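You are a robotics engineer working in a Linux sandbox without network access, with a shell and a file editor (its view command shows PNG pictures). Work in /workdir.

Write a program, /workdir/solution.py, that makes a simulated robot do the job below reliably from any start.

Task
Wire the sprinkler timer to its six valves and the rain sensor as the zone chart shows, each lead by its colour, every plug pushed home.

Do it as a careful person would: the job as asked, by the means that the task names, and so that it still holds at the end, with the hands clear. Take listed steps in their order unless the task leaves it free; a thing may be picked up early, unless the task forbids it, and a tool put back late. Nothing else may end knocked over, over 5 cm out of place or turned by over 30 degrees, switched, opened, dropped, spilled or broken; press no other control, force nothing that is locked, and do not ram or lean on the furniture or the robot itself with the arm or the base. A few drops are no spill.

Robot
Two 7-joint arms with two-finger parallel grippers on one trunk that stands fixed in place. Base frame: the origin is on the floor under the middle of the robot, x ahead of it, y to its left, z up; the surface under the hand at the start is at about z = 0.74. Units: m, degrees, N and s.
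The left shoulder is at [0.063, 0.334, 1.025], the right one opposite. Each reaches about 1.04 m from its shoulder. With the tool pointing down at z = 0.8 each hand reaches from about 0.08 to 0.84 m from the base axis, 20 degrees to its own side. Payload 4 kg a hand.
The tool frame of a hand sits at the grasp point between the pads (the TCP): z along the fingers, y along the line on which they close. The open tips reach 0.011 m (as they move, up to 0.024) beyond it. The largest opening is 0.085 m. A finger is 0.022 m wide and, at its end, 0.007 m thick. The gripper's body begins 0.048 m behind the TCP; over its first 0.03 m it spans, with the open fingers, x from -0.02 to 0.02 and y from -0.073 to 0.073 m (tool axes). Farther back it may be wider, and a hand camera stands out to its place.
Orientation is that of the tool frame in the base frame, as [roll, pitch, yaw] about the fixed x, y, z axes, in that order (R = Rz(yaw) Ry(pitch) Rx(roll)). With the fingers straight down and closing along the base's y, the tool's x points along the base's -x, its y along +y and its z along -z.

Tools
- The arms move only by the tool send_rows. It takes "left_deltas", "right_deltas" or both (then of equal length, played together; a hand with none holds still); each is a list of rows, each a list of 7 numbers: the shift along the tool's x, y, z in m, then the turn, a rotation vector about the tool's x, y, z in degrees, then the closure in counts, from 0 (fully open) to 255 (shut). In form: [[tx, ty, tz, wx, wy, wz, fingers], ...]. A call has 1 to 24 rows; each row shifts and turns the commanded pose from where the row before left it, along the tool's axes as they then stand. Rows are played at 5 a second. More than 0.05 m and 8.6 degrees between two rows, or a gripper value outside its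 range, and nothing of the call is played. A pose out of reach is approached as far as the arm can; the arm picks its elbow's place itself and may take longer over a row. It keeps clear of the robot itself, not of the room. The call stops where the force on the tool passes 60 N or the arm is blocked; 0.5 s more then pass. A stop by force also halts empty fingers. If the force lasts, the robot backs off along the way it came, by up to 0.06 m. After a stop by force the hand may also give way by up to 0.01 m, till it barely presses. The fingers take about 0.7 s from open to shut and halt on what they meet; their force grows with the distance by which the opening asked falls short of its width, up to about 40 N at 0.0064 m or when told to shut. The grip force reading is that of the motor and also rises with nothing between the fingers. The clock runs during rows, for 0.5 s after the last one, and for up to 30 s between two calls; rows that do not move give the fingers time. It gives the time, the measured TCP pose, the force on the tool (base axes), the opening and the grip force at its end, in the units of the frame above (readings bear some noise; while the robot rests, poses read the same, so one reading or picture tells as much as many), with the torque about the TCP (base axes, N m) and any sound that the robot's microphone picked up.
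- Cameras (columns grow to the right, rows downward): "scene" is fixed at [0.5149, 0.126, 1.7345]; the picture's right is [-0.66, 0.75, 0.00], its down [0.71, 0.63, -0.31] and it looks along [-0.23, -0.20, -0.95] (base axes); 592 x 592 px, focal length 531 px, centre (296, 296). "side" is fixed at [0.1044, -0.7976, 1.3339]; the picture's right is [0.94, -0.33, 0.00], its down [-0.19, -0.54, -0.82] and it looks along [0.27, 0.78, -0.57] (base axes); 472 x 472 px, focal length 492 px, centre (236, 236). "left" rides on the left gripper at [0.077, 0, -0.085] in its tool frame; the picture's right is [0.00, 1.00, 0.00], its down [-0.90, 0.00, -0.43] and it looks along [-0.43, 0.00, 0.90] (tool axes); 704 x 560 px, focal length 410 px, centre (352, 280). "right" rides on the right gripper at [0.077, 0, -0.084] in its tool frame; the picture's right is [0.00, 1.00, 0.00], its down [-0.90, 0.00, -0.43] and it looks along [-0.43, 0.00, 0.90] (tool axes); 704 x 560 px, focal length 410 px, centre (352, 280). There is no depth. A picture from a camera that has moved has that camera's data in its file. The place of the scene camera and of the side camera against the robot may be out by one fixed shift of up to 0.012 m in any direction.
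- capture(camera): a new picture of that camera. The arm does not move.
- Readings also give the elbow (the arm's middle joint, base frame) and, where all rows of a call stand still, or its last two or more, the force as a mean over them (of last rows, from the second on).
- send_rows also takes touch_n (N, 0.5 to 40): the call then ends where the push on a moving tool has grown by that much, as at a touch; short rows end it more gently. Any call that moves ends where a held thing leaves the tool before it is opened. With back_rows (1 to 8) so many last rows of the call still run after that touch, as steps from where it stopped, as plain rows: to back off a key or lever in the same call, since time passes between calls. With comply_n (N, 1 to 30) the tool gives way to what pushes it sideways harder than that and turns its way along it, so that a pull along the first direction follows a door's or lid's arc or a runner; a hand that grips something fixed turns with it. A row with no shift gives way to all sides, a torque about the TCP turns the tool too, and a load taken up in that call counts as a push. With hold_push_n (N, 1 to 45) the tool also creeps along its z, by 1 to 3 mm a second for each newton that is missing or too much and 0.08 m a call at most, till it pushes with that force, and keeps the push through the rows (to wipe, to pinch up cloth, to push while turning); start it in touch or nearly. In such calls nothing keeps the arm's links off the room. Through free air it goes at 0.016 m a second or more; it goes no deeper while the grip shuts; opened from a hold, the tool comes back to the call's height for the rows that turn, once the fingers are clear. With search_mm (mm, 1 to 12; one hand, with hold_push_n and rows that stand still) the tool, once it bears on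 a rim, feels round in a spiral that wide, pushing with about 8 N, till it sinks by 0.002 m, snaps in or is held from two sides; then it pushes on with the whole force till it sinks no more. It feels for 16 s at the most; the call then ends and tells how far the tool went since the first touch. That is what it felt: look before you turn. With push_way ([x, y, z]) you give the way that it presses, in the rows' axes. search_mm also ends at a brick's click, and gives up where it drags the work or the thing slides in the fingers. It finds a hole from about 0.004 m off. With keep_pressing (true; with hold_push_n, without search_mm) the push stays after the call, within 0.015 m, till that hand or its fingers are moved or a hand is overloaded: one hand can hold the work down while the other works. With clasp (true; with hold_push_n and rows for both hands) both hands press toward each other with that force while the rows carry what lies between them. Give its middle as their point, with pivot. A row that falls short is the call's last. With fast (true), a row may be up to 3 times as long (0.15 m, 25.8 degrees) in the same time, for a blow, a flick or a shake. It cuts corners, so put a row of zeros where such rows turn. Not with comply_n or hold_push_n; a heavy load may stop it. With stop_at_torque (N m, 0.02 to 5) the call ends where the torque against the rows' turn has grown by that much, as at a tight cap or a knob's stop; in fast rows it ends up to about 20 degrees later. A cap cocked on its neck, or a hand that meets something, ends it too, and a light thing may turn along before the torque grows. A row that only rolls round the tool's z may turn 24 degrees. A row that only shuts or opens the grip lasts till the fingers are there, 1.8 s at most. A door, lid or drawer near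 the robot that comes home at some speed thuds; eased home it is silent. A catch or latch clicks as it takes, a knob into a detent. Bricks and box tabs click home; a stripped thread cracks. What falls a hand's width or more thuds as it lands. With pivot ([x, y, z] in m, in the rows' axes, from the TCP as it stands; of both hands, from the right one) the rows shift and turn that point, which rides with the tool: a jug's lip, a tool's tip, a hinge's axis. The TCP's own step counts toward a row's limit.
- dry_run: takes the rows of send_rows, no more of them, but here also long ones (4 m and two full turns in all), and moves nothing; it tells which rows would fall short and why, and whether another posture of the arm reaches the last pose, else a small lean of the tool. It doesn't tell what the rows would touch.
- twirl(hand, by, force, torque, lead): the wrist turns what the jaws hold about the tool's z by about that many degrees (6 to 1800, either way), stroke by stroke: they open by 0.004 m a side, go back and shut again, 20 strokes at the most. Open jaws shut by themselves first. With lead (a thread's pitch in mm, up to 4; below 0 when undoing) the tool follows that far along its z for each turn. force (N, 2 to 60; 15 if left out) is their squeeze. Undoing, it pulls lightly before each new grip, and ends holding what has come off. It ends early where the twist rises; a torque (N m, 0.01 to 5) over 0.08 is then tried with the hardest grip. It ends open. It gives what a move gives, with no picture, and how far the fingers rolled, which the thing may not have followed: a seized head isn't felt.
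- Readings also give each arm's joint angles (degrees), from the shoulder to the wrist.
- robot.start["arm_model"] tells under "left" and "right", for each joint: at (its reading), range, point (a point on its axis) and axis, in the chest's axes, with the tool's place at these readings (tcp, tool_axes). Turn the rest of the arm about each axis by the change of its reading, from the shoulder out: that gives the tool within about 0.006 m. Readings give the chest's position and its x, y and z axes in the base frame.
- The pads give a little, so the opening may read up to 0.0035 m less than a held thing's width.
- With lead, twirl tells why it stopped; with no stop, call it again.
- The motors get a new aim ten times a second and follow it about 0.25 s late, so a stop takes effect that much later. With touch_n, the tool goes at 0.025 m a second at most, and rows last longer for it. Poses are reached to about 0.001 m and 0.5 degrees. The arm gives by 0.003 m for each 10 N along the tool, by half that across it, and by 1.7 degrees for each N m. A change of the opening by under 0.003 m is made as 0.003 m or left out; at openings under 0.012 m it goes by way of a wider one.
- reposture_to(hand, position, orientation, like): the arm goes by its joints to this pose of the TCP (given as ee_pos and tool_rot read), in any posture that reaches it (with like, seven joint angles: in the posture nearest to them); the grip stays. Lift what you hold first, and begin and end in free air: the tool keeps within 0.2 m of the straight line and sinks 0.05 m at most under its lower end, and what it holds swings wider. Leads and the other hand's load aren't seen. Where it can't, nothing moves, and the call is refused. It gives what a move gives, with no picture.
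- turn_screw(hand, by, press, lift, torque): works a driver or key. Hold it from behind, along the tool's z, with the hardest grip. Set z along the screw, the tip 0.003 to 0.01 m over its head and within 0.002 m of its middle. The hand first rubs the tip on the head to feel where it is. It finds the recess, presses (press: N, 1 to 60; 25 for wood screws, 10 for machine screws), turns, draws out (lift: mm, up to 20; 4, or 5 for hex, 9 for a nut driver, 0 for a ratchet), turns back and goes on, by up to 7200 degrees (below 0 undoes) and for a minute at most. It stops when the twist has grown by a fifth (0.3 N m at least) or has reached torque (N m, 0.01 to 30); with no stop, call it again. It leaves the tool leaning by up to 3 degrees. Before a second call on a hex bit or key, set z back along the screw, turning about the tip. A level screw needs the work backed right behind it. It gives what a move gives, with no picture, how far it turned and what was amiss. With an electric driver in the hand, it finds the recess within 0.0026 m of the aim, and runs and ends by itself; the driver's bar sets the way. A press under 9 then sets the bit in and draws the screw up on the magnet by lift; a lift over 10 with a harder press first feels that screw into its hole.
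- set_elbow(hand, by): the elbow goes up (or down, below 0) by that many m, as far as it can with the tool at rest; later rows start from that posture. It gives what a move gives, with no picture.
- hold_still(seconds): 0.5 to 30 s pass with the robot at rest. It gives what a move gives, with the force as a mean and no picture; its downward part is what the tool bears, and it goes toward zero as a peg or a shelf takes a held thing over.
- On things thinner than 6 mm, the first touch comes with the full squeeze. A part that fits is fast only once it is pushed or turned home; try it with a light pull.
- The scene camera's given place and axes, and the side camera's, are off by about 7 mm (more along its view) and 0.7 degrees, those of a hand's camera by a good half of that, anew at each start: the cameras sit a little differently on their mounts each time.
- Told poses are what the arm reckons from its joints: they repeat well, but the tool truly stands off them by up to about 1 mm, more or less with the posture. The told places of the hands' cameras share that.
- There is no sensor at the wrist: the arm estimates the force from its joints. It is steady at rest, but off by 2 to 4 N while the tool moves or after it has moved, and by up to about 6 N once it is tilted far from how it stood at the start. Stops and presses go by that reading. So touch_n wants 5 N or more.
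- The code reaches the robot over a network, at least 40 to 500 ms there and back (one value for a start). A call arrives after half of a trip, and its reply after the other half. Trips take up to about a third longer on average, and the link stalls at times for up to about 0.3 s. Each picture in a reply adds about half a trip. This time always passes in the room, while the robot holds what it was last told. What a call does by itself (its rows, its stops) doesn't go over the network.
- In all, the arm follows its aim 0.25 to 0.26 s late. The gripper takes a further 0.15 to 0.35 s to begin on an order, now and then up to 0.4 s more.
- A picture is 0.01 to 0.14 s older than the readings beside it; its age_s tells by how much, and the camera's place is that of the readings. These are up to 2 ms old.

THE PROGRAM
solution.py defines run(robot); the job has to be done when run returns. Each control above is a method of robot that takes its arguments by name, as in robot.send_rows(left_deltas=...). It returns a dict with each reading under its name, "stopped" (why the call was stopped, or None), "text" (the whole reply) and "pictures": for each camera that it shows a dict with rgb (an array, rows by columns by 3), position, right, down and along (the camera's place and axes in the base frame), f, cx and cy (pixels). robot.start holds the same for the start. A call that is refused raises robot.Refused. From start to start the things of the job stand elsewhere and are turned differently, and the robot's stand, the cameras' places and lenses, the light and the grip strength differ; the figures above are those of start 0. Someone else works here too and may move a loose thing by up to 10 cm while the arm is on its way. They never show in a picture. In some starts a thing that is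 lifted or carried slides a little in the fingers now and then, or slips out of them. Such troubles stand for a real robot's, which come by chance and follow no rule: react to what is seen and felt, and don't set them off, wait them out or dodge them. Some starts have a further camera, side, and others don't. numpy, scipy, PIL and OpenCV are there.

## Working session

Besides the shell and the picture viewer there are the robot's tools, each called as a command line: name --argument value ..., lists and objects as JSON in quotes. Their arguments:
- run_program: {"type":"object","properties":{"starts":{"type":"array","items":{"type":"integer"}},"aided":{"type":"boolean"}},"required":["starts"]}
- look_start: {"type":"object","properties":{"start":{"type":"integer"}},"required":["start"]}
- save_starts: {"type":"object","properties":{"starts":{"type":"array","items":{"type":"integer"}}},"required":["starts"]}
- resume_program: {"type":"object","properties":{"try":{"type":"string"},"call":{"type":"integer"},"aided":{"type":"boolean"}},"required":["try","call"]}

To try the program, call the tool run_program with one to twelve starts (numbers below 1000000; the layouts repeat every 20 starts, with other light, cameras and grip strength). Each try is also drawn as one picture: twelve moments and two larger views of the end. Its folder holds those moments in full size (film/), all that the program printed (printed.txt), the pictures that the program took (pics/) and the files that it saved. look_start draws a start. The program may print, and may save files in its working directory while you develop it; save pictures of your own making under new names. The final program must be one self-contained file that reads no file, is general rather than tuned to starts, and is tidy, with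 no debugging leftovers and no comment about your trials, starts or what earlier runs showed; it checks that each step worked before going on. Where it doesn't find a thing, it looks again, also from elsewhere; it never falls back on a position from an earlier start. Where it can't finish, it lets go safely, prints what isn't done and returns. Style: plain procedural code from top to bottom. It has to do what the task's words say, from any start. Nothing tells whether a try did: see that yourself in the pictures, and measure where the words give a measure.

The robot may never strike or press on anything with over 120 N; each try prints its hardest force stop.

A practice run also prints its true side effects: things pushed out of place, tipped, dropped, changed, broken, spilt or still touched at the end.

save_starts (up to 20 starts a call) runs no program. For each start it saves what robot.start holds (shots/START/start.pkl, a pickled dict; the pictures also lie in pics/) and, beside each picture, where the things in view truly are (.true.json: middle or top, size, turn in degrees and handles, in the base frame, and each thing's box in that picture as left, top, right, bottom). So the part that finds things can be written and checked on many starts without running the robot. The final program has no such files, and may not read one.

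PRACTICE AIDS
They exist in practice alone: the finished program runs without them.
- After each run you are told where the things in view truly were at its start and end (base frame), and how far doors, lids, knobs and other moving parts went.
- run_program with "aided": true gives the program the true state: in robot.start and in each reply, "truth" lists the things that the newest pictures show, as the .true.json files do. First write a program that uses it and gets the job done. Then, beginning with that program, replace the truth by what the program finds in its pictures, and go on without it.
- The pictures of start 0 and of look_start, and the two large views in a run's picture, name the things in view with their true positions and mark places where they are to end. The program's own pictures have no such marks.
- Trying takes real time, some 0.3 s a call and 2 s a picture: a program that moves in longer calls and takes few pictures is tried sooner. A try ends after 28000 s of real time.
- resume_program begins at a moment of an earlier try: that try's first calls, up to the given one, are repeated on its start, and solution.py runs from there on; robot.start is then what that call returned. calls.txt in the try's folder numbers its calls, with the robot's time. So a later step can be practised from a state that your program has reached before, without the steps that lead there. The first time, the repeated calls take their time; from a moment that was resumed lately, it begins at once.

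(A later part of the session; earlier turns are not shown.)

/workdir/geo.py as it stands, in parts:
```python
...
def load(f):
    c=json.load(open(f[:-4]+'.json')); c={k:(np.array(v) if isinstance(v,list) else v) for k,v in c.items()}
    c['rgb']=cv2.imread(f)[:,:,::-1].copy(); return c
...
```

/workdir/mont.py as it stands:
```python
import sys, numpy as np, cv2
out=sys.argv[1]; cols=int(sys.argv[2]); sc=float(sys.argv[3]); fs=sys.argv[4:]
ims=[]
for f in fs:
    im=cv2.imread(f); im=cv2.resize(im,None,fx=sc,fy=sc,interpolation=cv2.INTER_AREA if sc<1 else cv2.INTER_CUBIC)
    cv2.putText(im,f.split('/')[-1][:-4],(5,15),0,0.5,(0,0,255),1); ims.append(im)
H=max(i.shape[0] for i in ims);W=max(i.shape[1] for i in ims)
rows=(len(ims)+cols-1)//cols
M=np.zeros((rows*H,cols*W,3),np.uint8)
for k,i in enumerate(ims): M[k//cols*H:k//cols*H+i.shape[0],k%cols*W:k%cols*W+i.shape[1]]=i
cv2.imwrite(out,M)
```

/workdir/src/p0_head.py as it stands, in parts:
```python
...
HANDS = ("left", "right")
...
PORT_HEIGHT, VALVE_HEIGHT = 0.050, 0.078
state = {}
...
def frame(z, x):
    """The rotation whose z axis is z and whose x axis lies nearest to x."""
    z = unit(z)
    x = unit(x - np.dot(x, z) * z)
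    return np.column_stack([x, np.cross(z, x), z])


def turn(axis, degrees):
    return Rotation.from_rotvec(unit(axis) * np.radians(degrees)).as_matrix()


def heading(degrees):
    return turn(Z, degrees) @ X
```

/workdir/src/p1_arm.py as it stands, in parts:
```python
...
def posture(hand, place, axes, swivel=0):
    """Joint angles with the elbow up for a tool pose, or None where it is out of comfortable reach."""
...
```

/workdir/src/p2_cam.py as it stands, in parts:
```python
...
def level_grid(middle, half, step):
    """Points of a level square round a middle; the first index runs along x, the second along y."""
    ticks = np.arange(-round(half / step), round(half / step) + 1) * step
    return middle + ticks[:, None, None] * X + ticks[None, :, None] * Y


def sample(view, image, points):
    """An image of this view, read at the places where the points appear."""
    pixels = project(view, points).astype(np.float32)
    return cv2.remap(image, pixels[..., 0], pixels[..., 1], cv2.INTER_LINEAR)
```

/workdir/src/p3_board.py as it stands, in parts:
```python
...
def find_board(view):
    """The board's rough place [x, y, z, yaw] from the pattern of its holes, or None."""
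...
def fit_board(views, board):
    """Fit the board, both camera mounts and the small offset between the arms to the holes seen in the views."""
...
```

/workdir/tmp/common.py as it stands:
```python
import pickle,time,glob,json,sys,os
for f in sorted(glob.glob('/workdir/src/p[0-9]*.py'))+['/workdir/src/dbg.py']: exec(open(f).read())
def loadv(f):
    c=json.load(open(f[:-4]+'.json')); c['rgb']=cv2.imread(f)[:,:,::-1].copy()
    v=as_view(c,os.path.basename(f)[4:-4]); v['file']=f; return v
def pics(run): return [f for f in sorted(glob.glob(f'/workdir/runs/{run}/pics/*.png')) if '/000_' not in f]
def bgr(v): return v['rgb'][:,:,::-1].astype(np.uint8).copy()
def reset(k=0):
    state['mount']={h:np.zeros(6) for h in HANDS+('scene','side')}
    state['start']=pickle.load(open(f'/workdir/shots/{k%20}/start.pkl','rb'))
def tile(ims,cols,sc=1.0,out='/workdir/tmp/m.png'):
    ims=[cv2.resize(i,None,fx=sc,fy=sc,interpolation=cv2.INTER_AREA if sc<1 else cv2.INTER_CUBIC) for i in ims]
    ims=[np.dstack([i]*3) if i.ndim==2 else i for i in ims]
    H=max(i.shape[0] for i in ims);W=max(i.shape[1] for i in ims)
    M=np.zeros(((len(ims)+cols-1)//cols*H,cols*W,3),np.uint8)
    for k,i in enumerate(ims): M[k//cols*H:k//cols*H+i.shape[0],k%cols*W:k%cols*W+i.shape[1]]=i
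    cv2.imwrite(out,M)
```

View /workdir/runs/012_start11/film.png

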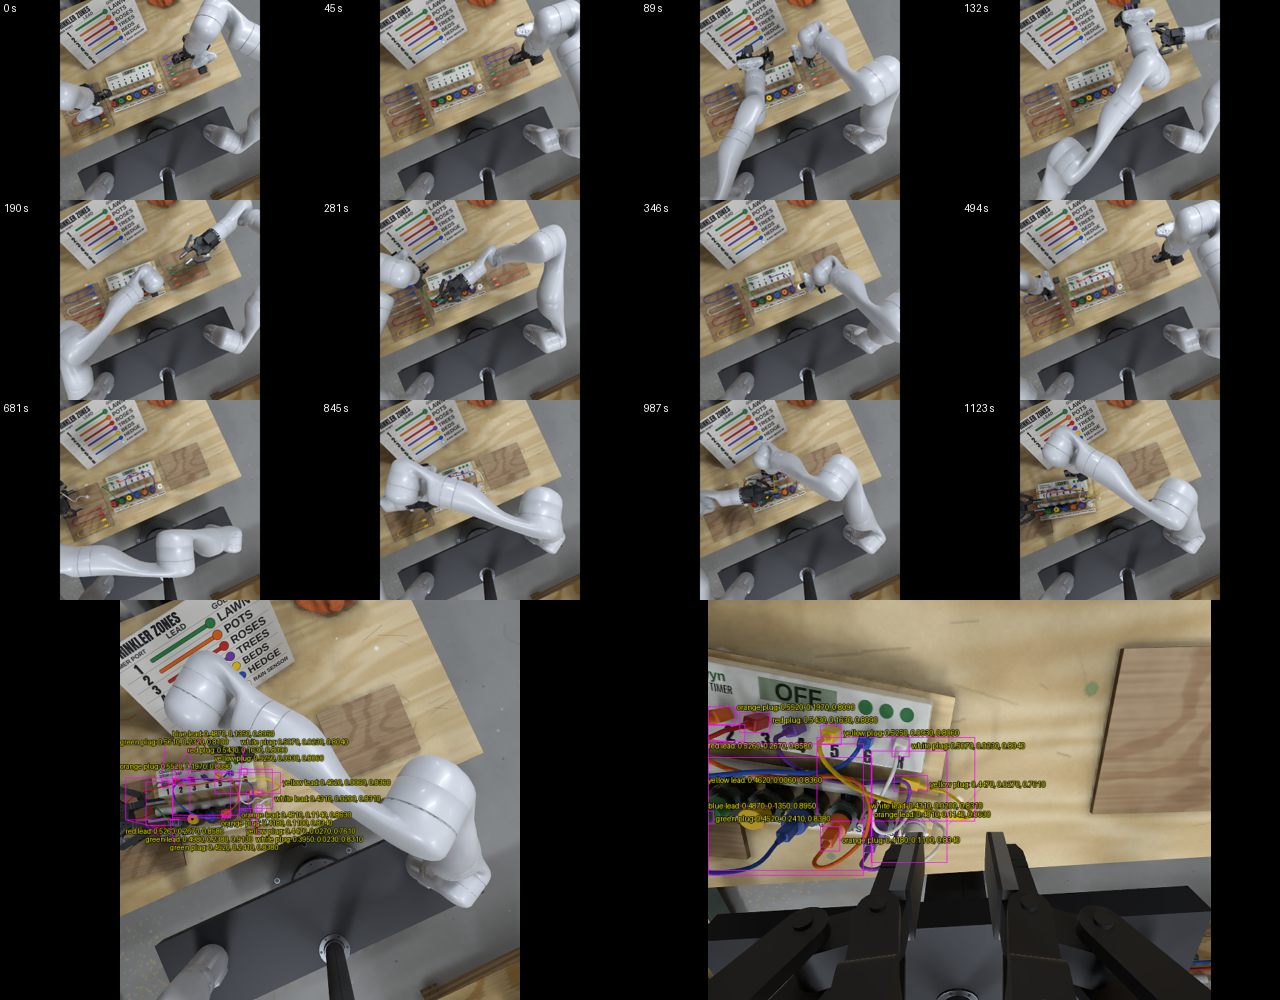

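```bash
cd /workdir; grep -n "====\|SEAT\|PUSH\|DANGLE\|MEET\|FAILED\|pop" runs/012_start11/printed.txt | cut -c1-220; sed -n '/==== LEAD red/,/==== LEAD yellow/p' runs/012_start11/printed.txt | cut -c1-230
```

```text
25:==== LEAD purple
31:MEET 0.0 15 [ 0.6218 -0.2859  0.895 ] 0.2544862093435438
71:DANGLE 0.9837378546161408 [ 0.5657 -0.2709  0.879 ] [ 0. -0. -1.] (np.float64(0.0020000000000000087), np.float64(-9.164634396261103e-18), np.float64(-0.016000000000000014))
91:SEAT 0 [-0.0297  0.5832  6.445 ] True
116:SEAT 0 [0.1861 0.091  2.345 ] True
127:==== LEAD green
135:MEET 0.0 15 [ 0.5528 -0.2839  0.895 ] 0.23051202395943035
175:DANGLE 0.9765704799496111 [ 0.4977 -0.2691  0.889 ] [ 0. -0. -1.] (np.float64(0.0030000000000000057), np.float64(1.306287571626342e-17), np.float64(-0.006000000000000005))
195:SEAT 0 [1.6475 0.2865 6.445 ] True
220:SEAT 0 [0.4481 0.1298 2.345 ] True
231:==== LEAD orange
239:MEET 0.0 20 [ 0.4842 -0.2879  0.895 ] 0.22072582244190767
279:DANGLE 0.9727827447520252 [ 0.4269 -0.267   0.881 ] [-0.0656  0.0239 -0.9976] (np.float64(-0.0010000000000000106), np.float64(1.1291702216382591e-17), np.float64(-0.014000000000000012))
299:SEAT 0 [1.2551 0.6187 4.345 ] True
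324:SEAT 0 [-0.1734  0.0757  9.745 ] False
328:PUSH 0 [0.2266 0.2757 4.145 ] True
339:==== LEAD blue
346:MEET 0.0 0 [0.6415 0.1967 0.895 ] 0.23032396347574655
386:DANGLE 0.8757929526693096 [0.5805 0.1967 0.886 ] [ 0.0698  0.     -0.9976] (np.float64(-0.0010000000000000009), np.float64(-2.220446049250315e-19), np.float64(-0.009000000000000008))
406:SEAT 0 [1.808  0.146  2.2914] True
431:SEAT 0 [0.9895 0.8587 2.8914] True
442:==== LEAD white
450:MEET 0.0 0 [0.5715 0.1977 0.895 ] 0.21420291640263706
490:DANGLE 0.6807153856443144 [0.5325 0.1977 0.878 ] [ 0.0698  0.     -0.9976] (np.float64(0.02100000000000002), np.float64(4.6629367034256616e-18), np.float64(-0.017000000000000015))
510:SEAT 0 [0.9156 0.2783 3.4914] True
535:SEAT 0 [0.868  0.7047 2.7914] True
546:==== LEAD red
554:MEET 0.0 5 [0.5033 0.204  0.895 ] 0.21633700042499898
594:DANGLE 0.9572073423719655 [0.4415 0.1986 0.879 ] [ 0.0696  0.0061 -0.9976] (np.float64(-0.0020000000000000235), np.float64(2.862097441199892e-18), np.float64(-0.016000000000000014))
614:SEAT 0 [1.8852 0.1493 2.9914] True
639:SEAT 0 [ 1.011  -0.2872  5.5914] False
643:PUSH 0 [1.411  0.2128 0.9914] True
654:==== LEAD yellow
661:MEET 0.0 10 [0.4346 0.2111 0.895 ] 0.21189127551489617
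701:DANGLE 0.9476558429457437 [0.3745 0.2006 0.887 ] [ 0.0688  0.0121 -0.9976] (np.float64(-0.000999999999999978), np.float64(8.75573823358646e-18), np.float64(-0.008000000000000007))
721:SEAT 0 [2.1004 0.1138 2.4914] True
746:SEAT 0 [  4.23    -4.2566 -52.5086] False
750:PUSH 0 [  4.43    -4.0566 -52.5086] False
762:  #511 1071.5 send r [0.435, 0.0099, 0.7966] [-179, 0, -3] F [2.5, 6.2, 8.5] w 0.0127 q [35, 43, -11, 94, 11, 43, -54] ['the right tool went since the first touch: [0.0055, -0.0027, -0.0003]', 'heard: pop']
763:SEAT 1 [  6.33    -2.9566 -52.7086] False
767:PUSH 1 [  6.63    -2.8566 -52.9086] False
780:SEAT 2 [ -1.17    -6.2566 -53.3086] False
784:PUSH 2 [ -1.07    -5.6566 -53.2086] False
796:FAILED
==== LEAD red
  #369 746.1 send r [0.5075, -0.0353, 1.05] [-179, 0, -4] F [0.7, 2.5, -1.6] w 0.0267 q [22, 33, -21, 62, 11, 86, -44] 
  #370 749.6 repo r [0.4198, -0.3603, 1.0801] [-180, 0, 0] F [1.2, 2.9, -0.4] w 0.0267 q [-7, 7, -3, 92, 0, 80, 5] 
  #371 755.9 repo l [0.4791, 0.1659, 0.9999] [-180, 0, -90] F [-1.8, -0.2, -0.1] w 0.0265 q [20, 22, -2, 88, 0, 70, 68] 
  #372 756.8 send l [0.479, 0.1659, 0.9999] [-180, 0, -90] F [-1.8, -0.2, -0.1] w 0.0265 q [20, 22, -2, 88, 0, 70, 68] 
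  #373 capture left
        T [([0.41, 0.199, 0.755], 90), ([0.445, 0.199, 0.755], 90)]
PLUGS [(np.float64(0.9488309461047327), array([0.4435, 0.1987, 0.7538]), array([-0.0523, -0.9986,  0.    ])), (np.float64(0.9014464684298912), array([0.4085, 0.1997, 0.7538]), array([-0.0523, -0.9986,  0.    ]))]
MEET 0.0 5 [0.5033 0.204  0.895 ] 0.21633700042499898
  #374 759.6 send l [0.4072, 0.1862, 0.8621] [180, 0, -93] F [-1.4, 0.8, 0.1] w 0.0265 q [21, 24, -2, 115, 1, 41, 70] 
  #375 766.7 repo r [0.4855, -0.0366, 1.0476] [180, -55, 5] F [2.2, 1.6, 2.1] w 0.0267 q [55, 12, -3, 120, 82, 42, -116] 
  #376 capture left
        T [([0.41, 0.199, 0.755], 90), ([0.445, 0.199, 0.755], 90)]
NEAR 0.9451778197567963 [0.4095 0.1997 0.7538] [-0. -1.  0.] [1. 0. 0.]
  #377 768.5 send l [0.41, 0.185, 0.7896] [-180, 0, -90] F [-1.4, 0.4, 0.0] w 0.0265 q [22, 33, 0, 119, 1, 28, 66] 
  #378 770.3 send l [0.4092, 0.1862, 0.7729] [180, 0, -90] F [0.2, -0.9, 0.6] w 0.0265 q [21, 36, -1, 119, 1, 25, 67] 
TOUCH [-0.3313  0.4718  0.645 ]
  #379 771.8 send l [0.4093, 0.186, 0.7729] [180, 0, -90] F [0.2, -0.8, 0.8] w 0.0132 q [22, 36, -1, 119, 1, 25, 67] 
  #380 774.4 send l [0.4092, 0.2061, 0.8979] [-180, 0, -90] F [0.0, 0.1, -0.7] w 0.0132 q [19, 19, -1, 114, 0, 47, 71] 
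  #381 capture left
        T [([0.409, 0.219, 0.88], 90), ([0.451, 0.198, 0.759], 85)]
  #382 779.9 send l [0.513, 0.2241, 0.8866] [90, 35, 5] F [-1.4, -1.5, -0.9] w 0.0132 q [-26, 67, -1, 98, -70, 94, 40] 
  #383 782.8 send r [0.4377, 0.1967, 0.941] [180, -55, 5] F [2.4, 0.5, 0.4] w 0.0517 q [72, 44, -6, 89, 76, 58, -122] 
  #384 capture right
        T [([0.503, 0.204, 0.893], 56), ([0.458, 0.191, 0.762], 56)]
  #385 785.8 send r [0.4882, 0.2018, 0.9073] [-180, -55, 5] F [-0.5, 2.4, 1.7] w 0.0517 q [69, 48, -4, 86, 79, 52, -123] 
  #386 787.5 send r [0.4877, 0.202, 0.9081] [-179, -55, 5] F [-2.3, 3.6, 1.7] w 0.0127 q [68, 48, -4, 86, 79, 52, -122] 
   forceA [0.3, -3.4, -1.0] rel [ -2.0761 -18.6714  34.7596]
  #387 788.9 send l [0.5124, 0.2239, 0.8858] [90, 35, 5] F [-1.1, -0.8, -2.4] w 0.0267 q [-26, 67, -1, 98, -70, 94, 40] 
  #388 791.0 send l [0.5047, 0.3131, 0.8862] [90, 35, 5] F [-0.1, -0.9, -1.4] w 0.0267 q [-34, 69, 2, 90, -63, 102, 36] 
  #389 capture left
        T [([0.504, 0.203, 0.893], 56), ([0.458, 0.191, 0.762], 57)]
  #390 capture right
        T [([0.504, 0.203, 0.893], 56), ([0.458, 0.191, 0.762], 57)]
  #391 795.4 send l [0.4341, 0.3084, 0.9717] [-173, 90, 102] F [-0.3, -0.7, -0.4] w 0.0853 q [-39, 55, 1, 105, -57, 102, -16] 
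  #391 795.4 send r [0.486, 0.2023, 1.0326] [-180, -55, 5] F [0.1, 1.5, 0.2] w 0.0127 q [67, 39, -8, 79, 70, 59, -104] 
  #392 capture left
        T [([0.502, 0.204, 1.017], 56), ([0.466, 0.189, 0.769], 23)]
  #393 801.3 send r [0.486, 0.2023, 1.0542] [180, -55, 5] F [1.1, 2.7, 2.2] w 0.0127 q [66, 37, -8, 77, 68, 61, -100] 
  #394 806.4 send r [0.4855, 0.2024, 1.0742] [180, -55, 5] F [1.2, 1.4, 0.1] w 0.0127 q [66, 36, -9, 75, 66, 62, -97] 
  #395 810.2 send r [0.4856, 0.2025, 1.1879] [-180, -55, 5] F [2.8, 2.4, -0.7] w 0.0127 q [66, 33, -11, 60, 60, 72, -80] 
  #396 capture left
        T [([0.502, 0.204, 1.173], 56), ([0.441, 0.197, 0.879], 3)]
  #397 capture left
        T [([0.502, 0.204, 1.173], 56), ([0.441, 0.197, 0.879], 3)]
  #398 capture left
        T [([0.502, 0.204, 1.173], 56), ([0.441, 0.197, 0.879], 3)]
GUESS [0.4435 0.1987 0.895 ]
DANGLE 0.9572073423719655 [0.4415 0.1986 0.879 ] [ 0.0696  0.0061 -0.9976] (np.float64(-0.0020000000000000235), np.float64(2.862097441199892e-18), np.float64(-0.016000000000000014))
  #399 814.0 send l [0.4371, 0.258, 0.8647] [136, 90, 51] F [-0.9, -0.4, -0.6] w 0.0853 q [-35, 69, -1, 106, -60, 92, -5] 
  #400 capture left
        T [([0.502, 0.204, 1.173], 56), ([0.441, 0.197, 0.879], 3)]
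  #401 816.6 send l [0.4416, 0.2035, 0.8649] [177, 90, 92] F [-0.2, 0.6, -1.8] w 0.0853 q [-30, 69, -4, 110, -66, 87, -3] 
  #402 818.5 send l [0.4416, 0.2037, 0.8649] [168, 90, 83] F [-0.2, 0.7, -1.9] w 0.0127 q [-30, 69, -4, 110, -66, 87, -3] 
  #403 capture left
        T [([0.502, 0.204, 1.173], 56), ([0.442, 0.197, 0.88], 1)]
  #404 821.3 send l [0.4415, 0.2037, 0.9654] [-22, 90, -107] F [-1.4, 0.7, -1.3] w 0.0127 q [-31, 54, -5, 115, -67, 90, -12] 
  #405 825.2 send l [0.4111, 0.036, 0.9864] [-14, 90, -119] F [0.0, 1.1, -1.2] w 0.0127 q [-11, 54, -14, 109, -70, 85, -21] 
  #405 825.2 send r [0.5321, -0.0023, 1.0484] [-180, -10, -15] F [2.3, 1.4, -1.3] w 0.0127 q [29, 34, -20, 61, 20, 82, -62] 
  #406 capture left
        T [([0.533, -0.003, 1.027], 11), ([0.409, 0.03, 1.001], 1)]
  #407 828.2 send l [0.4309, 0.0307, 0.9855] [-23, 90, -128] F [-0.9, 0.9, -2.3] w 0.0127 q [-10, 55, -14, 105, -71, 86, -24] 
  #407 828.2 send r [0.5362, -0.0025, 0.9303] [180, 0, -15] F [1.4, 3.1, -0.8] w 0.0127 q [24, 44, -22, 66, 16, 73, -60] 
  #408 capture right
        T [([0.533, -0.002, 0.908], 1), ([0.429, 0.024, 1.0], 1)]
  #409 831.2 send r [0.5357, -0.0027, 0.8452] [-180, 0, -15] F [1.1, 1.2, -2.0] w 0.0127 q [24, 48, -20, 73, 17, 61, -62] 
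  #410 832.1 send r [0.5356, -0.0029, 0.8394] [-180, 0, -15] F [2.4, 1.2, -3.1] w 0.0127 q [24, 49, -20, 74, 18, 60, -61] 
  #411 836.4 send r [0.5378, -0.0026, 0.8243] [180, 1, -15] F [1.8, 1.9, -0.7] w 0.0127 q [24, 51, -20, 73, 17, 60, -60] ['the right tool went since the first touch: [0.0006, 0.0, -0.0076]', 'heard: snap', 'stopped in row 3 (right
SEAT 0 [1.8852 0.1493 2.9914] True
  #412 capture right
        T [([0.535, -0.002, 0.802], 0), ([0.429, 0.024, 1.0], 1)]
  #413 838.1 send r [0.5384, -0.0026, 0.824] [180, 1, -15] F [2.3, 1.7, -0.3] w 0.0267 q [24, 51, -20, 73, 17, 60, -60] 
  #414 840.2 send r [0.5388, -0.0022, 0.864] [180, 1, -15] F [1.1, 1.0, -2.4] w 0.0267 q [24, 48, -20, 70, 16, 65, -59] 
  #415 843.2 send r [0.5177, 0.0028, 1.0798] [180, 0, -15] F [1.0, -0.6, -0.8] w 0.0267 q [27, 39, -22, 47, 14, 96, -58] 
  #416 844.9 send r [0.4302, 0.0248, 1.0804] [180, 0, -15] F [2.9, 2.0, 0.1] w 0.0517 q [31, 30, -23, 62, 11, 90, -67] 
  #417 capture right
        T [([0.535, -0.002, 0.802], 0), ([0.429, 0.024, 1.0], 1)]
  #418 847.7 send r [0.4316, 0.0236, 1.0204] [180, 0, -15] F [1.5, 1.7, 0.1] w 0.0517 q [31, 31, -22, 72, 12, 80, -67] 
  #419 849.6 send r [0.4311, 0.0237, 1.0206] [180, 0, -15] F [1.7, 1.1, 0.6] w 0.0132 q [31, 31, -22, 72, 12, 79, -68] 
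   forceA [-1.3, 1.3, -2.1] rel [-2.3013 -7.0347 34.98  ]
  #420 851.0 send l [0.4308, 0.0311, 0.9856] [-25, 90, -130] F [-1.0, 0.5, -2.0] w 0.0265 q [-10, 55, -14, 105, -71, 86, -24] 
  #421 853.1 send l [0.4546, 0.1178, 0.9849] [-34, 90, -139] F [-0.3, -0.6, -2.4] w 0.0265 q [-18, 56, -11, 99, -63, 94, -27] 
  #422 capture left
        T [([0.535, -0.002, 0.802], 0), ([0.429, 0.025, 1.0], 1)]
  #423 capture right
        T [([0.535, -0.002, 0.802], 0), ([0.429, 0.025, 1.0], 1)]
  #424 856.2 send l [0.4554, 0.2587, 1.0647] [142, 90, 36] F [-0.2, -0.7, -3.3] w 0.0265 q [-37, 51, -20, 89, -50, 106, -42] 
  #425 859.0 send r [0.4344, 0.1025, 0.9473] [180, 0, -4] F [1.9, 0.7, 1.4] w 0.0127 q [37, 42, -24, 66, 17, 75, -64] 
  #426 capture right
        T [([0.535, -0.002, 0.802], 0), ([0.432, 0.103, 0.927], 1)]
  #427 861.7 send r [0.4341, 0.1025, 0.8732] [180, 0, -3] F [2.3, 0.3, 0.0] w 0.0127 q [37, 46, -23, 72, 18, 65, -65] 
  #428 862.7 send r [0.4341, 0.1029, 0.8674] [180, 0, -4] F [2.1, 0.7, 0.3] w 0.0127 q [38, 47, -22, 73, 18, 64, -65] 
  #429 880.6 send r [0.4352, 0.1024, 0.8549] [-178, -1, -3] F [5.7, 11.2, 3.0] w 0.0127 q [37, 46, -21, 76, 18, 58, -64] ['the right tool went since the first touch: [-0.0005, -0.0014, -0.0026]']
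SEAT 0 [ 1.011  -0.2872  5.5914] False
  #430 capture right
        T [([0.535, -0.002, 0.802], 0), ([0.433, 0.103, 0.834], 2)]
  #431 883.4 send r [0.4356, 0.1029, 0.8503] [-179, -1, -3] F [-3.7, 0.0, 46.0] w 0.0127 q [38, 47, -21, 76, 18, 59, -64] ['heard: snap']
PUSH 0 [1.411  0.2128 0.9914] True
  #432 capture right
        T [([0.535, -0.002, 0.802], 0), ([0.433, 0.104, 0.83], 0)]
  #433 885.5 send r [0.4365, 0.1026, 0.8505] [-179, -1, -3] F [2.0, 0.2, -0.4] w 0.0267 q [38, 47, -20, 76, 17, 59, -64] 
  #434 887.6 send r [0.434, 0.0949, 0.8582] [-180, 0, -3] F [1.0, 2.6, -1.4] w 0.0267 q [38, 46, -20, 75, 16, 61, -63] 
  #435 890.0 send r [0.4339, 0.0947, 0.9788] [-180, 0, -3] F [0.7, 0.5, -1.0] w 0.0267 q [38, 40, -21, 64, 13, 78, -60] 
  #436 892.4 send r [0.5148, -0.0364, 1.0306] [-180, 0, -3] F [1.4, 1.2, 0.1] w 0.0267 q [21, 35, -22, 63, 12, 84, -44] 
  #437 capture right
        T [([0.535, -0.002, 0.802], 1), ([0.433, 0.103, 0.831], 4)]
  #438 capture side
        T [([0.535, -0.002, 0.802], 1), ([0.433, 0.103, 0.831], 4)]
==== LEAD yellow
```

```bash
cd /workdir; cat tmp/t6.py; python - <<'E'
import pickle,numpy as np
s=pickle.load(open('shots/0/start.pkl','rb'))
print(s.keys())
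for k,v in s['arm_model']['left'].items(): print(k,v)
L=pickle.load(open('tmp/layouts.pkl','rb')); print(type(L)); print(L[0])
E
python mont.py tmp/m.png 3 0.8 runs/012_start11/pics/$(ls runs/012_start11/pics | grep side.png | sed -n 3p) $(ls runs/012_start11/pics/*.png | sed -n '122,132p')
```

```text
exec(open('/workdir/tmp/common.py').read())
reset(0)
def front_grip(centre, pin, approach): return centre + 0.014 * pin - 0.0185 * approach, frame(approach, pin)
def rear_grip(centre, pin, camera_side): return centre - 0.0225 * pin, frame(pin, camera_side)
def links(hand,p,R,sw=0):
    q=posture(hand,p,R,sw)
    if q is None: return None,None
    _,_,P,_=arm_chain(hand,q)
    pts=[P[0],P[1],P[3],P[5],p-0.2*R[:,2]]
    return np.concatenate([np.linspace(a,b,8) for a,b in zip(pts,pts[1:])]),q
def clear(a,b): return np.linalg.norm(a[:,None]-b[None],axis=2).min()
def config(A,H,psi,th):
    s=SIDE[A]; f=heading(s*psi); n=heading(s*(psi-90)); a=np.sin(np.radians(th))*f-np.cos(np.radians(th))*Z
    return a,n,f
def test(A,x,y,psi,th):
    B=OTHER[A]; s=SIDE[A]; H=np.array([x,y*s,0.92]); a,n,f=config(A,H,psi,th)
    la,qa=links(A,*front_grip(H,a,n)); lb,qb=links(B,*rear_grip(H,a,Z))
    Hh=H+0.27*Z
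    lb2,qb2=links(B,*rear_grip(Hh,a,Z)); c=Hh-0.04*f-0.29*Z
    la2,qa2=links(A,*front_grip(c,-Z,n)); la3,qa3=links(A,*front_grip(c-0.1*n,-Z,n))
    if any(l is None for l in (la,lb,lb2,la2,la3)): return None,[l is None for l in (la,lb,lb2,la2,la3)]
    return min(clear(la,lb),clear(la2,lb2)),(qa,qb,qb2,qa2)
if __name__=='__main__':
  for th in (40,55):
    for x in (0.36,0.42,0.48):
      for y in (0.12,0.22,0.32,0.42):
        out=[]
        for psi in (0,15,30,45):
            c,q=test('left',x,y,psi,th)
            out.append(f'{psi}:'+(f'{c:.2f} q6 {abs(q[0][5]):.0f}/{abs(q[1][5]):.0f}/{abs(q[2][5]):.0f}/{abs(q[3][5]):.0f}' if c else ''.join('X' if v else '.' for v in q)))
        print(th,x,y,' | '.join(f'{o:26s}' for o in out))
dict_keys(['stopped', 'text', 'time_s', 'left_ee_pos', 'left_tool_rot', 'left_contact_force', 'left_wrist_torque', 'left_width', 'left_gripper_force', 'left_joint angles', 'left_elbow', 'right_ee_pos', 'right_tool_rot', 'right_contact_force', 'right_wrist_torque', 'right_width', 'right_gripper_force', 'right_joint angles', 'right_elbow', 'chest position', 'chest axes', 'pictures', 'arm_model'])
at [39.99, 19.36, -6.77, 81.61, 2.28, 79.09, 133.14]
range [[-175.0, 175.0], [-126.0, 126.0], [-175.0, 175.0], [2.0, 145.0], [-175.0, 175.0], [-117.0, 117.0], [-175.0, 175.0]]
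point [[0.06, 0.33, -0.1284], [0.0635, 0.3341, 0.0], [0.121, 0.2942, 0.1985], [0.1698, 0.245, 0.3972], [0.3053, 0.0913, 0.3583], [0.3764, 0.0154, 0.3384], [0.3764, 0.0151, 0.171]]
axis [[0.0, 0.0, -1.0], [0.6427, 0.7661, 0.0], [0.2539, -0.213, 0.9435], [0.7234, 0.6893, -0.0391], [0.6722, -0.7161, -0.1879], [0.7291, 0.6844, 0.0], [0.001, -0.001, -1.0]]
slides [False, False, False, False, False, False, False]
tcp [0.3765, 0.0149, 0.0289]
tool_axes [[-1.0, -0.0008, -0.001], [-0.0008, 1.0, -0.001], [0.001, -0.001, -1.0]]
<class 'dict'>
{'orange lead': {(0.365, -0.431, 0.752)}, 'orange plug': {(0.378, -0.33, 0.755), (0.342, -0.331, 0.755)}, 'yellow lead': {(0.319, 0.238, 0.752)}, 'yellow plug': {(0.301, 0.138, 0.755), (0.337, 0.138, 0.755)}, 'red lead': {(0.387, 0.239, 0.752)}, 'red plug': {(0.369, 0.138, 0.755), (0.405, 0.138, 0.755)}, 'white lead': {(0.454, 0.239, 0.752)}, 'white plug': {(0.437, 0.138, 0.755), (0.473, 0.139, 0.755)}, 'green lead': {(0.433, -0.427, 0.752)}, 'green plug': {(0.446, -0.326, 0.755), (0.41, -0.328, 0.755)}, 'blue lead': {(0.523, 0.239, 0.752)}}
```

View /workdir/tmp/m.png

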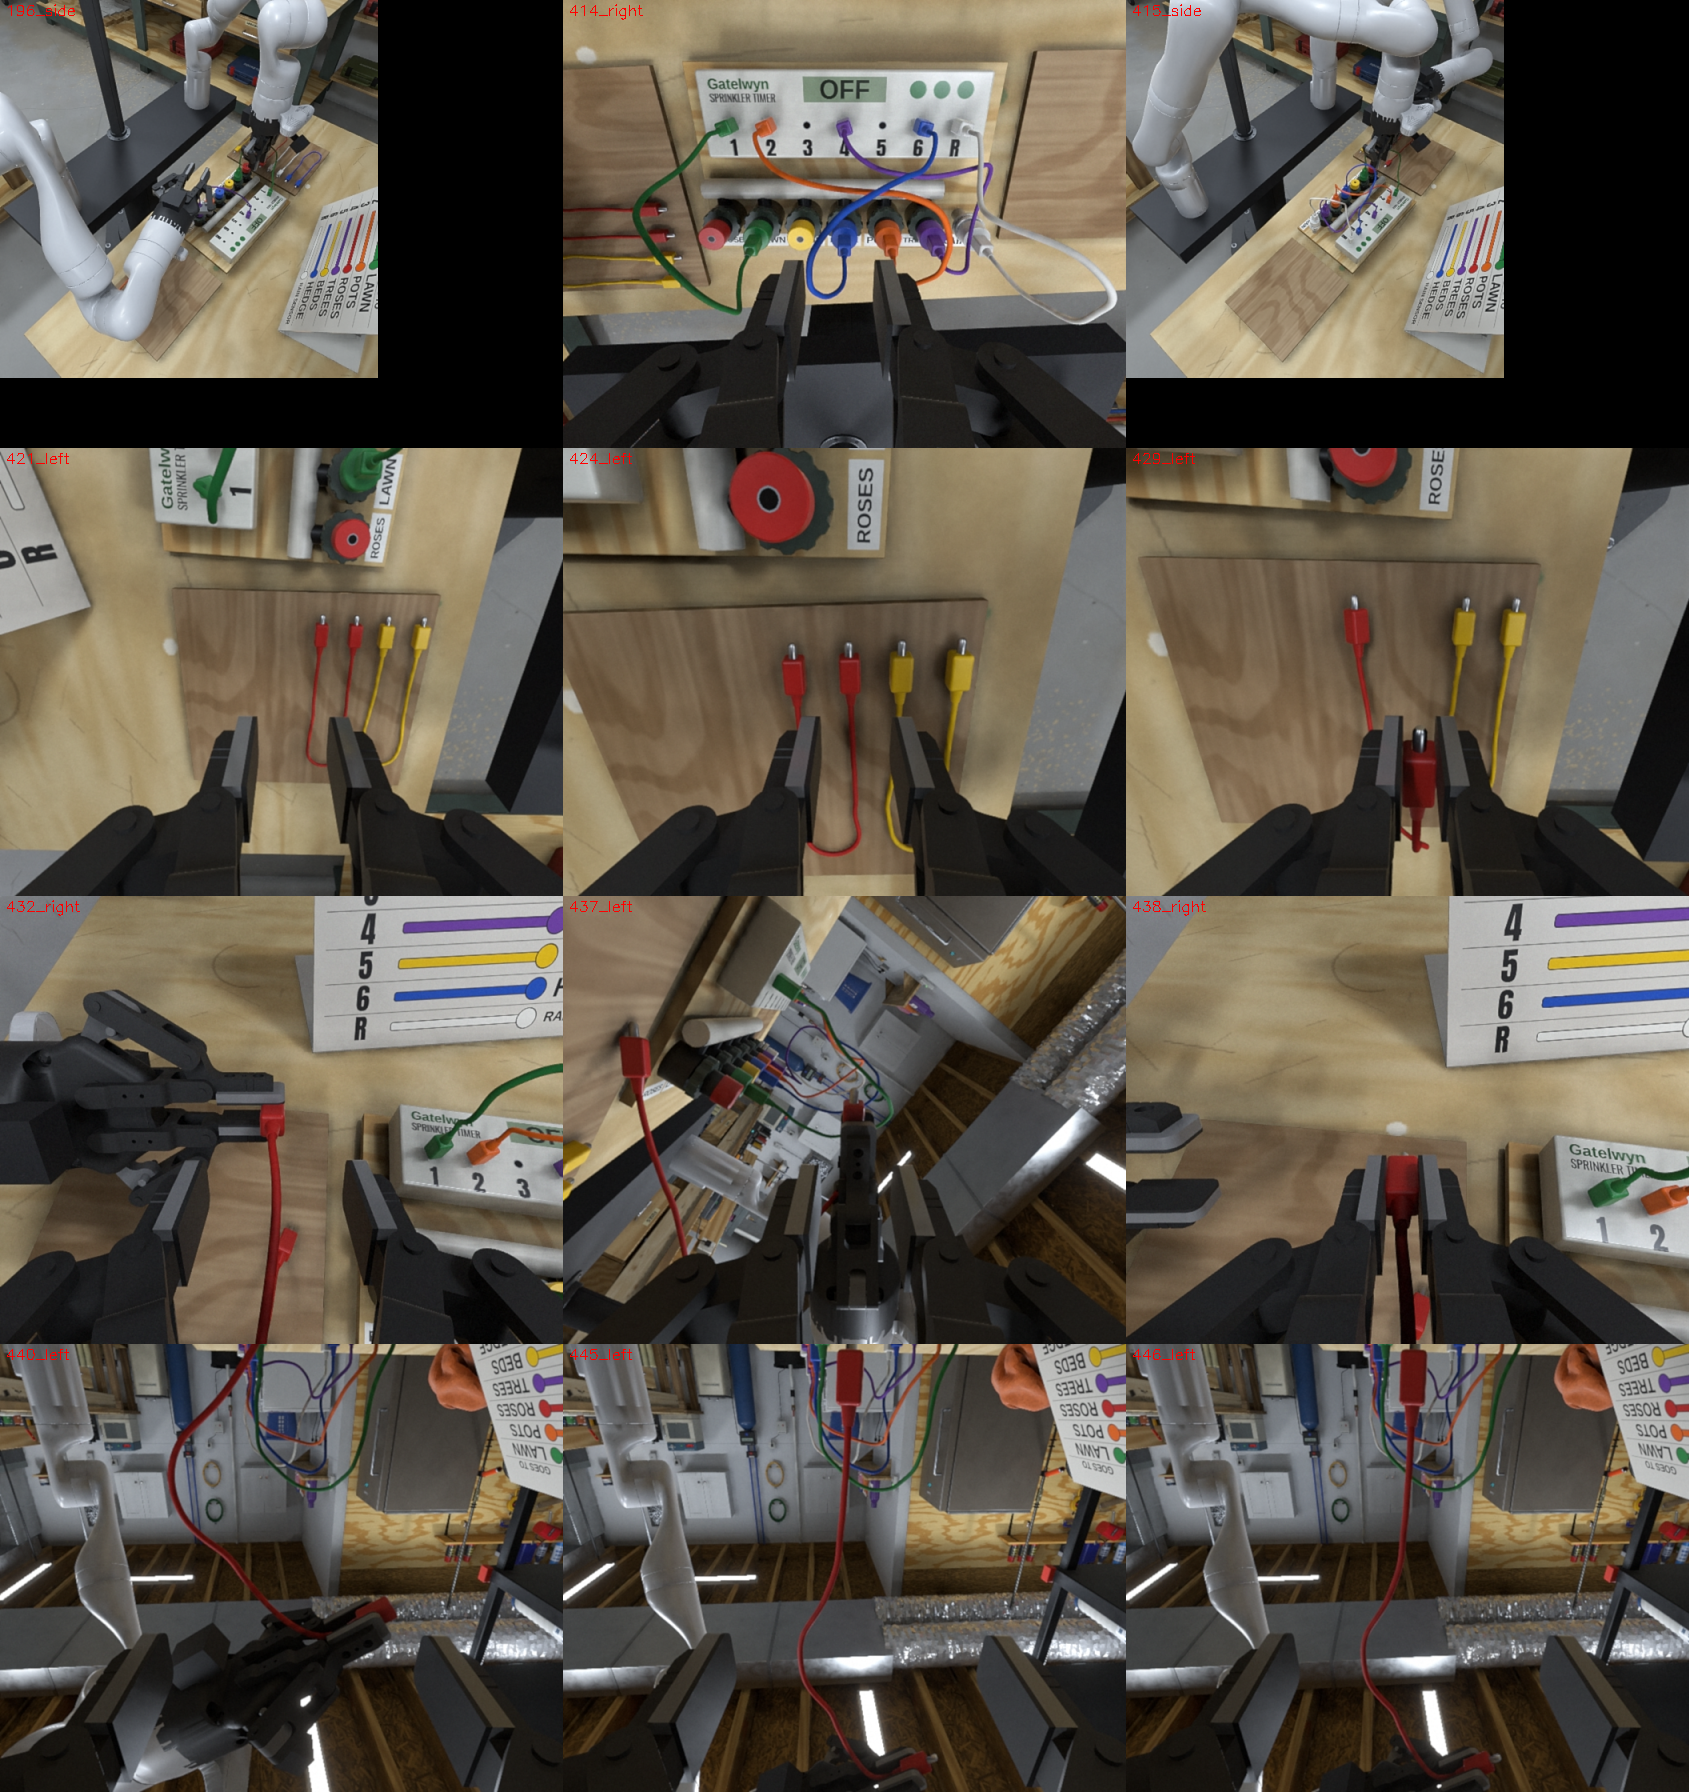

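```bash
cd /workdir; cat > tmp/t7.py <<'E'
exec(open('/workdir/tmp/common.py').read())
reset(0)
for h in HANDS:
    state['start']['arm_model'][h]['range'][6]=[-200,200]
def front_grip(centre, pin, approach, depth=0.0185): return centre + 0.014 * pin - depth * approach, frame(approach, -pin)
A='left'; s=1
for x,y,psi in ((0.58,0.2,0),(0.45,0.2,5),(0.37,0.2,15),(0.3,0.2,35),(0.5,0.3,15),(0.4,0.3,30),(0.35,0.0,-15),(0.35,-0.2,-15),(0.35,0.15,0),(0.45,0.15,-15)):
    f,n=heading(psi),heading(psi-90)
    print(x,y,psi)
    for z in (0.88,0.95,1.02):
        out=[]
        for pitch in (0,15,30):
            for sw in (-20,0,20):
                ap=turn(f,-pitch)@n
                if ap[2]>0: ap=turn(f,pitch)@n
                q=posture(A,*front_grip(np.array([x,y,z]),-Z,ap,0.005),sw)
                out.append('   --   ' if q is None else f'{q[5]:4.0f}{q[6]%360:4.0f}')
            out.append('|')
        print('  ',z,' '.join(out))
E
python tmp/t7.py
```

```text
0.58 0.2 0
   0.88   86 147   99 153  113 156 |   75 142   87 149  100 153 |   65 133   76 142   87 147 |
   0.95   88 144  100 149  114 152 |   79 137   90 143  102 147 |   71 127   80 135   90 140 |
   1.02   90 138  102 143  115 145 |   83 130   93 136  104 140 |   77 120   85 127   94 132 |
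0.45 0.2 5
   0.88   74 169   91 177  109 183 |   64 163   78 171   94 176 |   54 154   66 162   79 167 |
   0.95   78 165   93 172  109 177 |   69 156   82 163   95 168 |   61 144   71 151   81 156 |
   1.02   83 158   96 164  110 169 |   76 148   86 153   97 158 |   70 135   77 140   85 145 |
0.37 0.2 15
   0.88   62 190   82 199  103 207 |   54 186   71 193   88 198 |   46 177   60 182   73 185 |
   0.95   68 185   85 193  102 199 |   61 175   75 181   88 186 |   55 160   64 164   74 168 |
   1.02   75 177   89 182  102 188 |   71 162   80 166   90 170 |   66 145   72 148   77 151 |
0.3 0.2 35
   0.88    --       --       --    |    --       --       --    |    --       --       --    |
   0.95    --       --       --    |    --       --       --    |    --       --       --    |
   1.02    --       --       --    |    --       --       --    |    --       --       --    |
0.5 0.3 15
   0.88   79 162   94 170  111 175 |   68 156   82 164   96 170 |   58 147   69 156   82 161 |
   0.95   82 158   96 165  111 170 |   73 150   85 157   98 162 |   65 139   74 147   85 152 |
   1.02   86 152   99 158  112 162 |   79 143   89 148  100 153 |   72 131   80 137   89 142 |
0.4 0.3 30
   0.88   64 186   83 196  103 203 |   55 182   72 189   88 194 |   47 173   60 178   74 182 |
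   0.95   70 182   86 189  103 196 |   63 172   76 178   89 183 |   56 158   66 163   75 167 |
   1.02   77 173   90 179  104 185 |   72 160   81 165   91 169 |   67 144   73 147   78 150 |
0.35 0.0 -15
   0.88   71 178   89 183  108 186 |   59 172   76 176   92 178 |   49 160   62 164   75 167 |
   0.95   74 173   91 177  107 180 |   64 163   78 166   91 169 |   55 147   65 152   76 155 |
   1.02   78 165   92 168  106 170 |   69 152   80 155   91 158 |   62 135   70 139   78 142 |
0.35 -0.2 -15
   0.88   70 176   88 173  105 166 |   55 168   71 165   86 160 |   40 151   54 150   67 148 |
   0.95   70 171   86 167  101 162 |   56 158   69 156   83 153 |   42 137   54 138   65 138 |
   1.02   70 162   84 159   98 155 |   56 147   68 146   80 144 |   45 122   55 125   65 127 |
0.35 0.15 0
   0.88   66 182   84 193  103 200 |   57 178   73 186   89 192 |   48 169   61 176   74 180 |
   0.95   71 178   87 186  103 193 |   64 169   77 176   90 181 |   58 156   67 161   76 166 |
   1.02   78 170   92 177  105 183 |   73 158   83 163   92 168 |   68 143   74 147   80 150 |
0.45 0.15 -15
   0.88   85 156   98 165  113 172 |   74 151   86 161  100 167 |   64 144   75 154   86 161 |
   0.95   88 152  101 161  115 167 |   79 146   90 154  102 161 |   71 138   80 146   90 153 |
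   1.02   92 147  104 154    --    |   85 140   95 147  105 153 |   79 131   87 138   95 144 |
```

```bash
cd /workdir; cat > tmp/t8.py <<'E'
exec(open('/workdir/tmp/common.py').read())
reset(11)
fs=pics('012_start11')
vs=[loadv(f) for f in fs[:8]]
b=find_board(vs[0]); print(fit_board(vs,b),state['board'])
pickle.dump({k:state[k] for k in ('mount','board')},open('/workdir/tmp/cal_012_11.pkl','wb'))
ims=[]
for v in [vs[0],vs[3],vs[6],loadv([f for f in fs if '414_right' in f][0])]:
    b=state['board'][v['hand']]
    g=level_grid(np.zeros(3),0.2,0.001)[::-1,::-1]@turn(Z,b[3]).T+b[:3]+PORT_HEIGHT*Z
    im=sample(v,v['rgb'],g)[:,:,::-1].astype(np.uint8).copy()
    for k in range(0,401,50): cv2.line(im,(k,0),(k,6),(0,0,255)); cv2.line(im,(0,k),(6,k),(0,0,255))
    ims.append(im[50:330])
tile(ims,2,1.8)
E
python tmp/t8.py
```

```text
True {'left': array([ 0.4785, -0.0343,  0.7383, -3.5157]), 'right': array([ 0.4798, -0.0354,  0.7383, -3.5157])}
```

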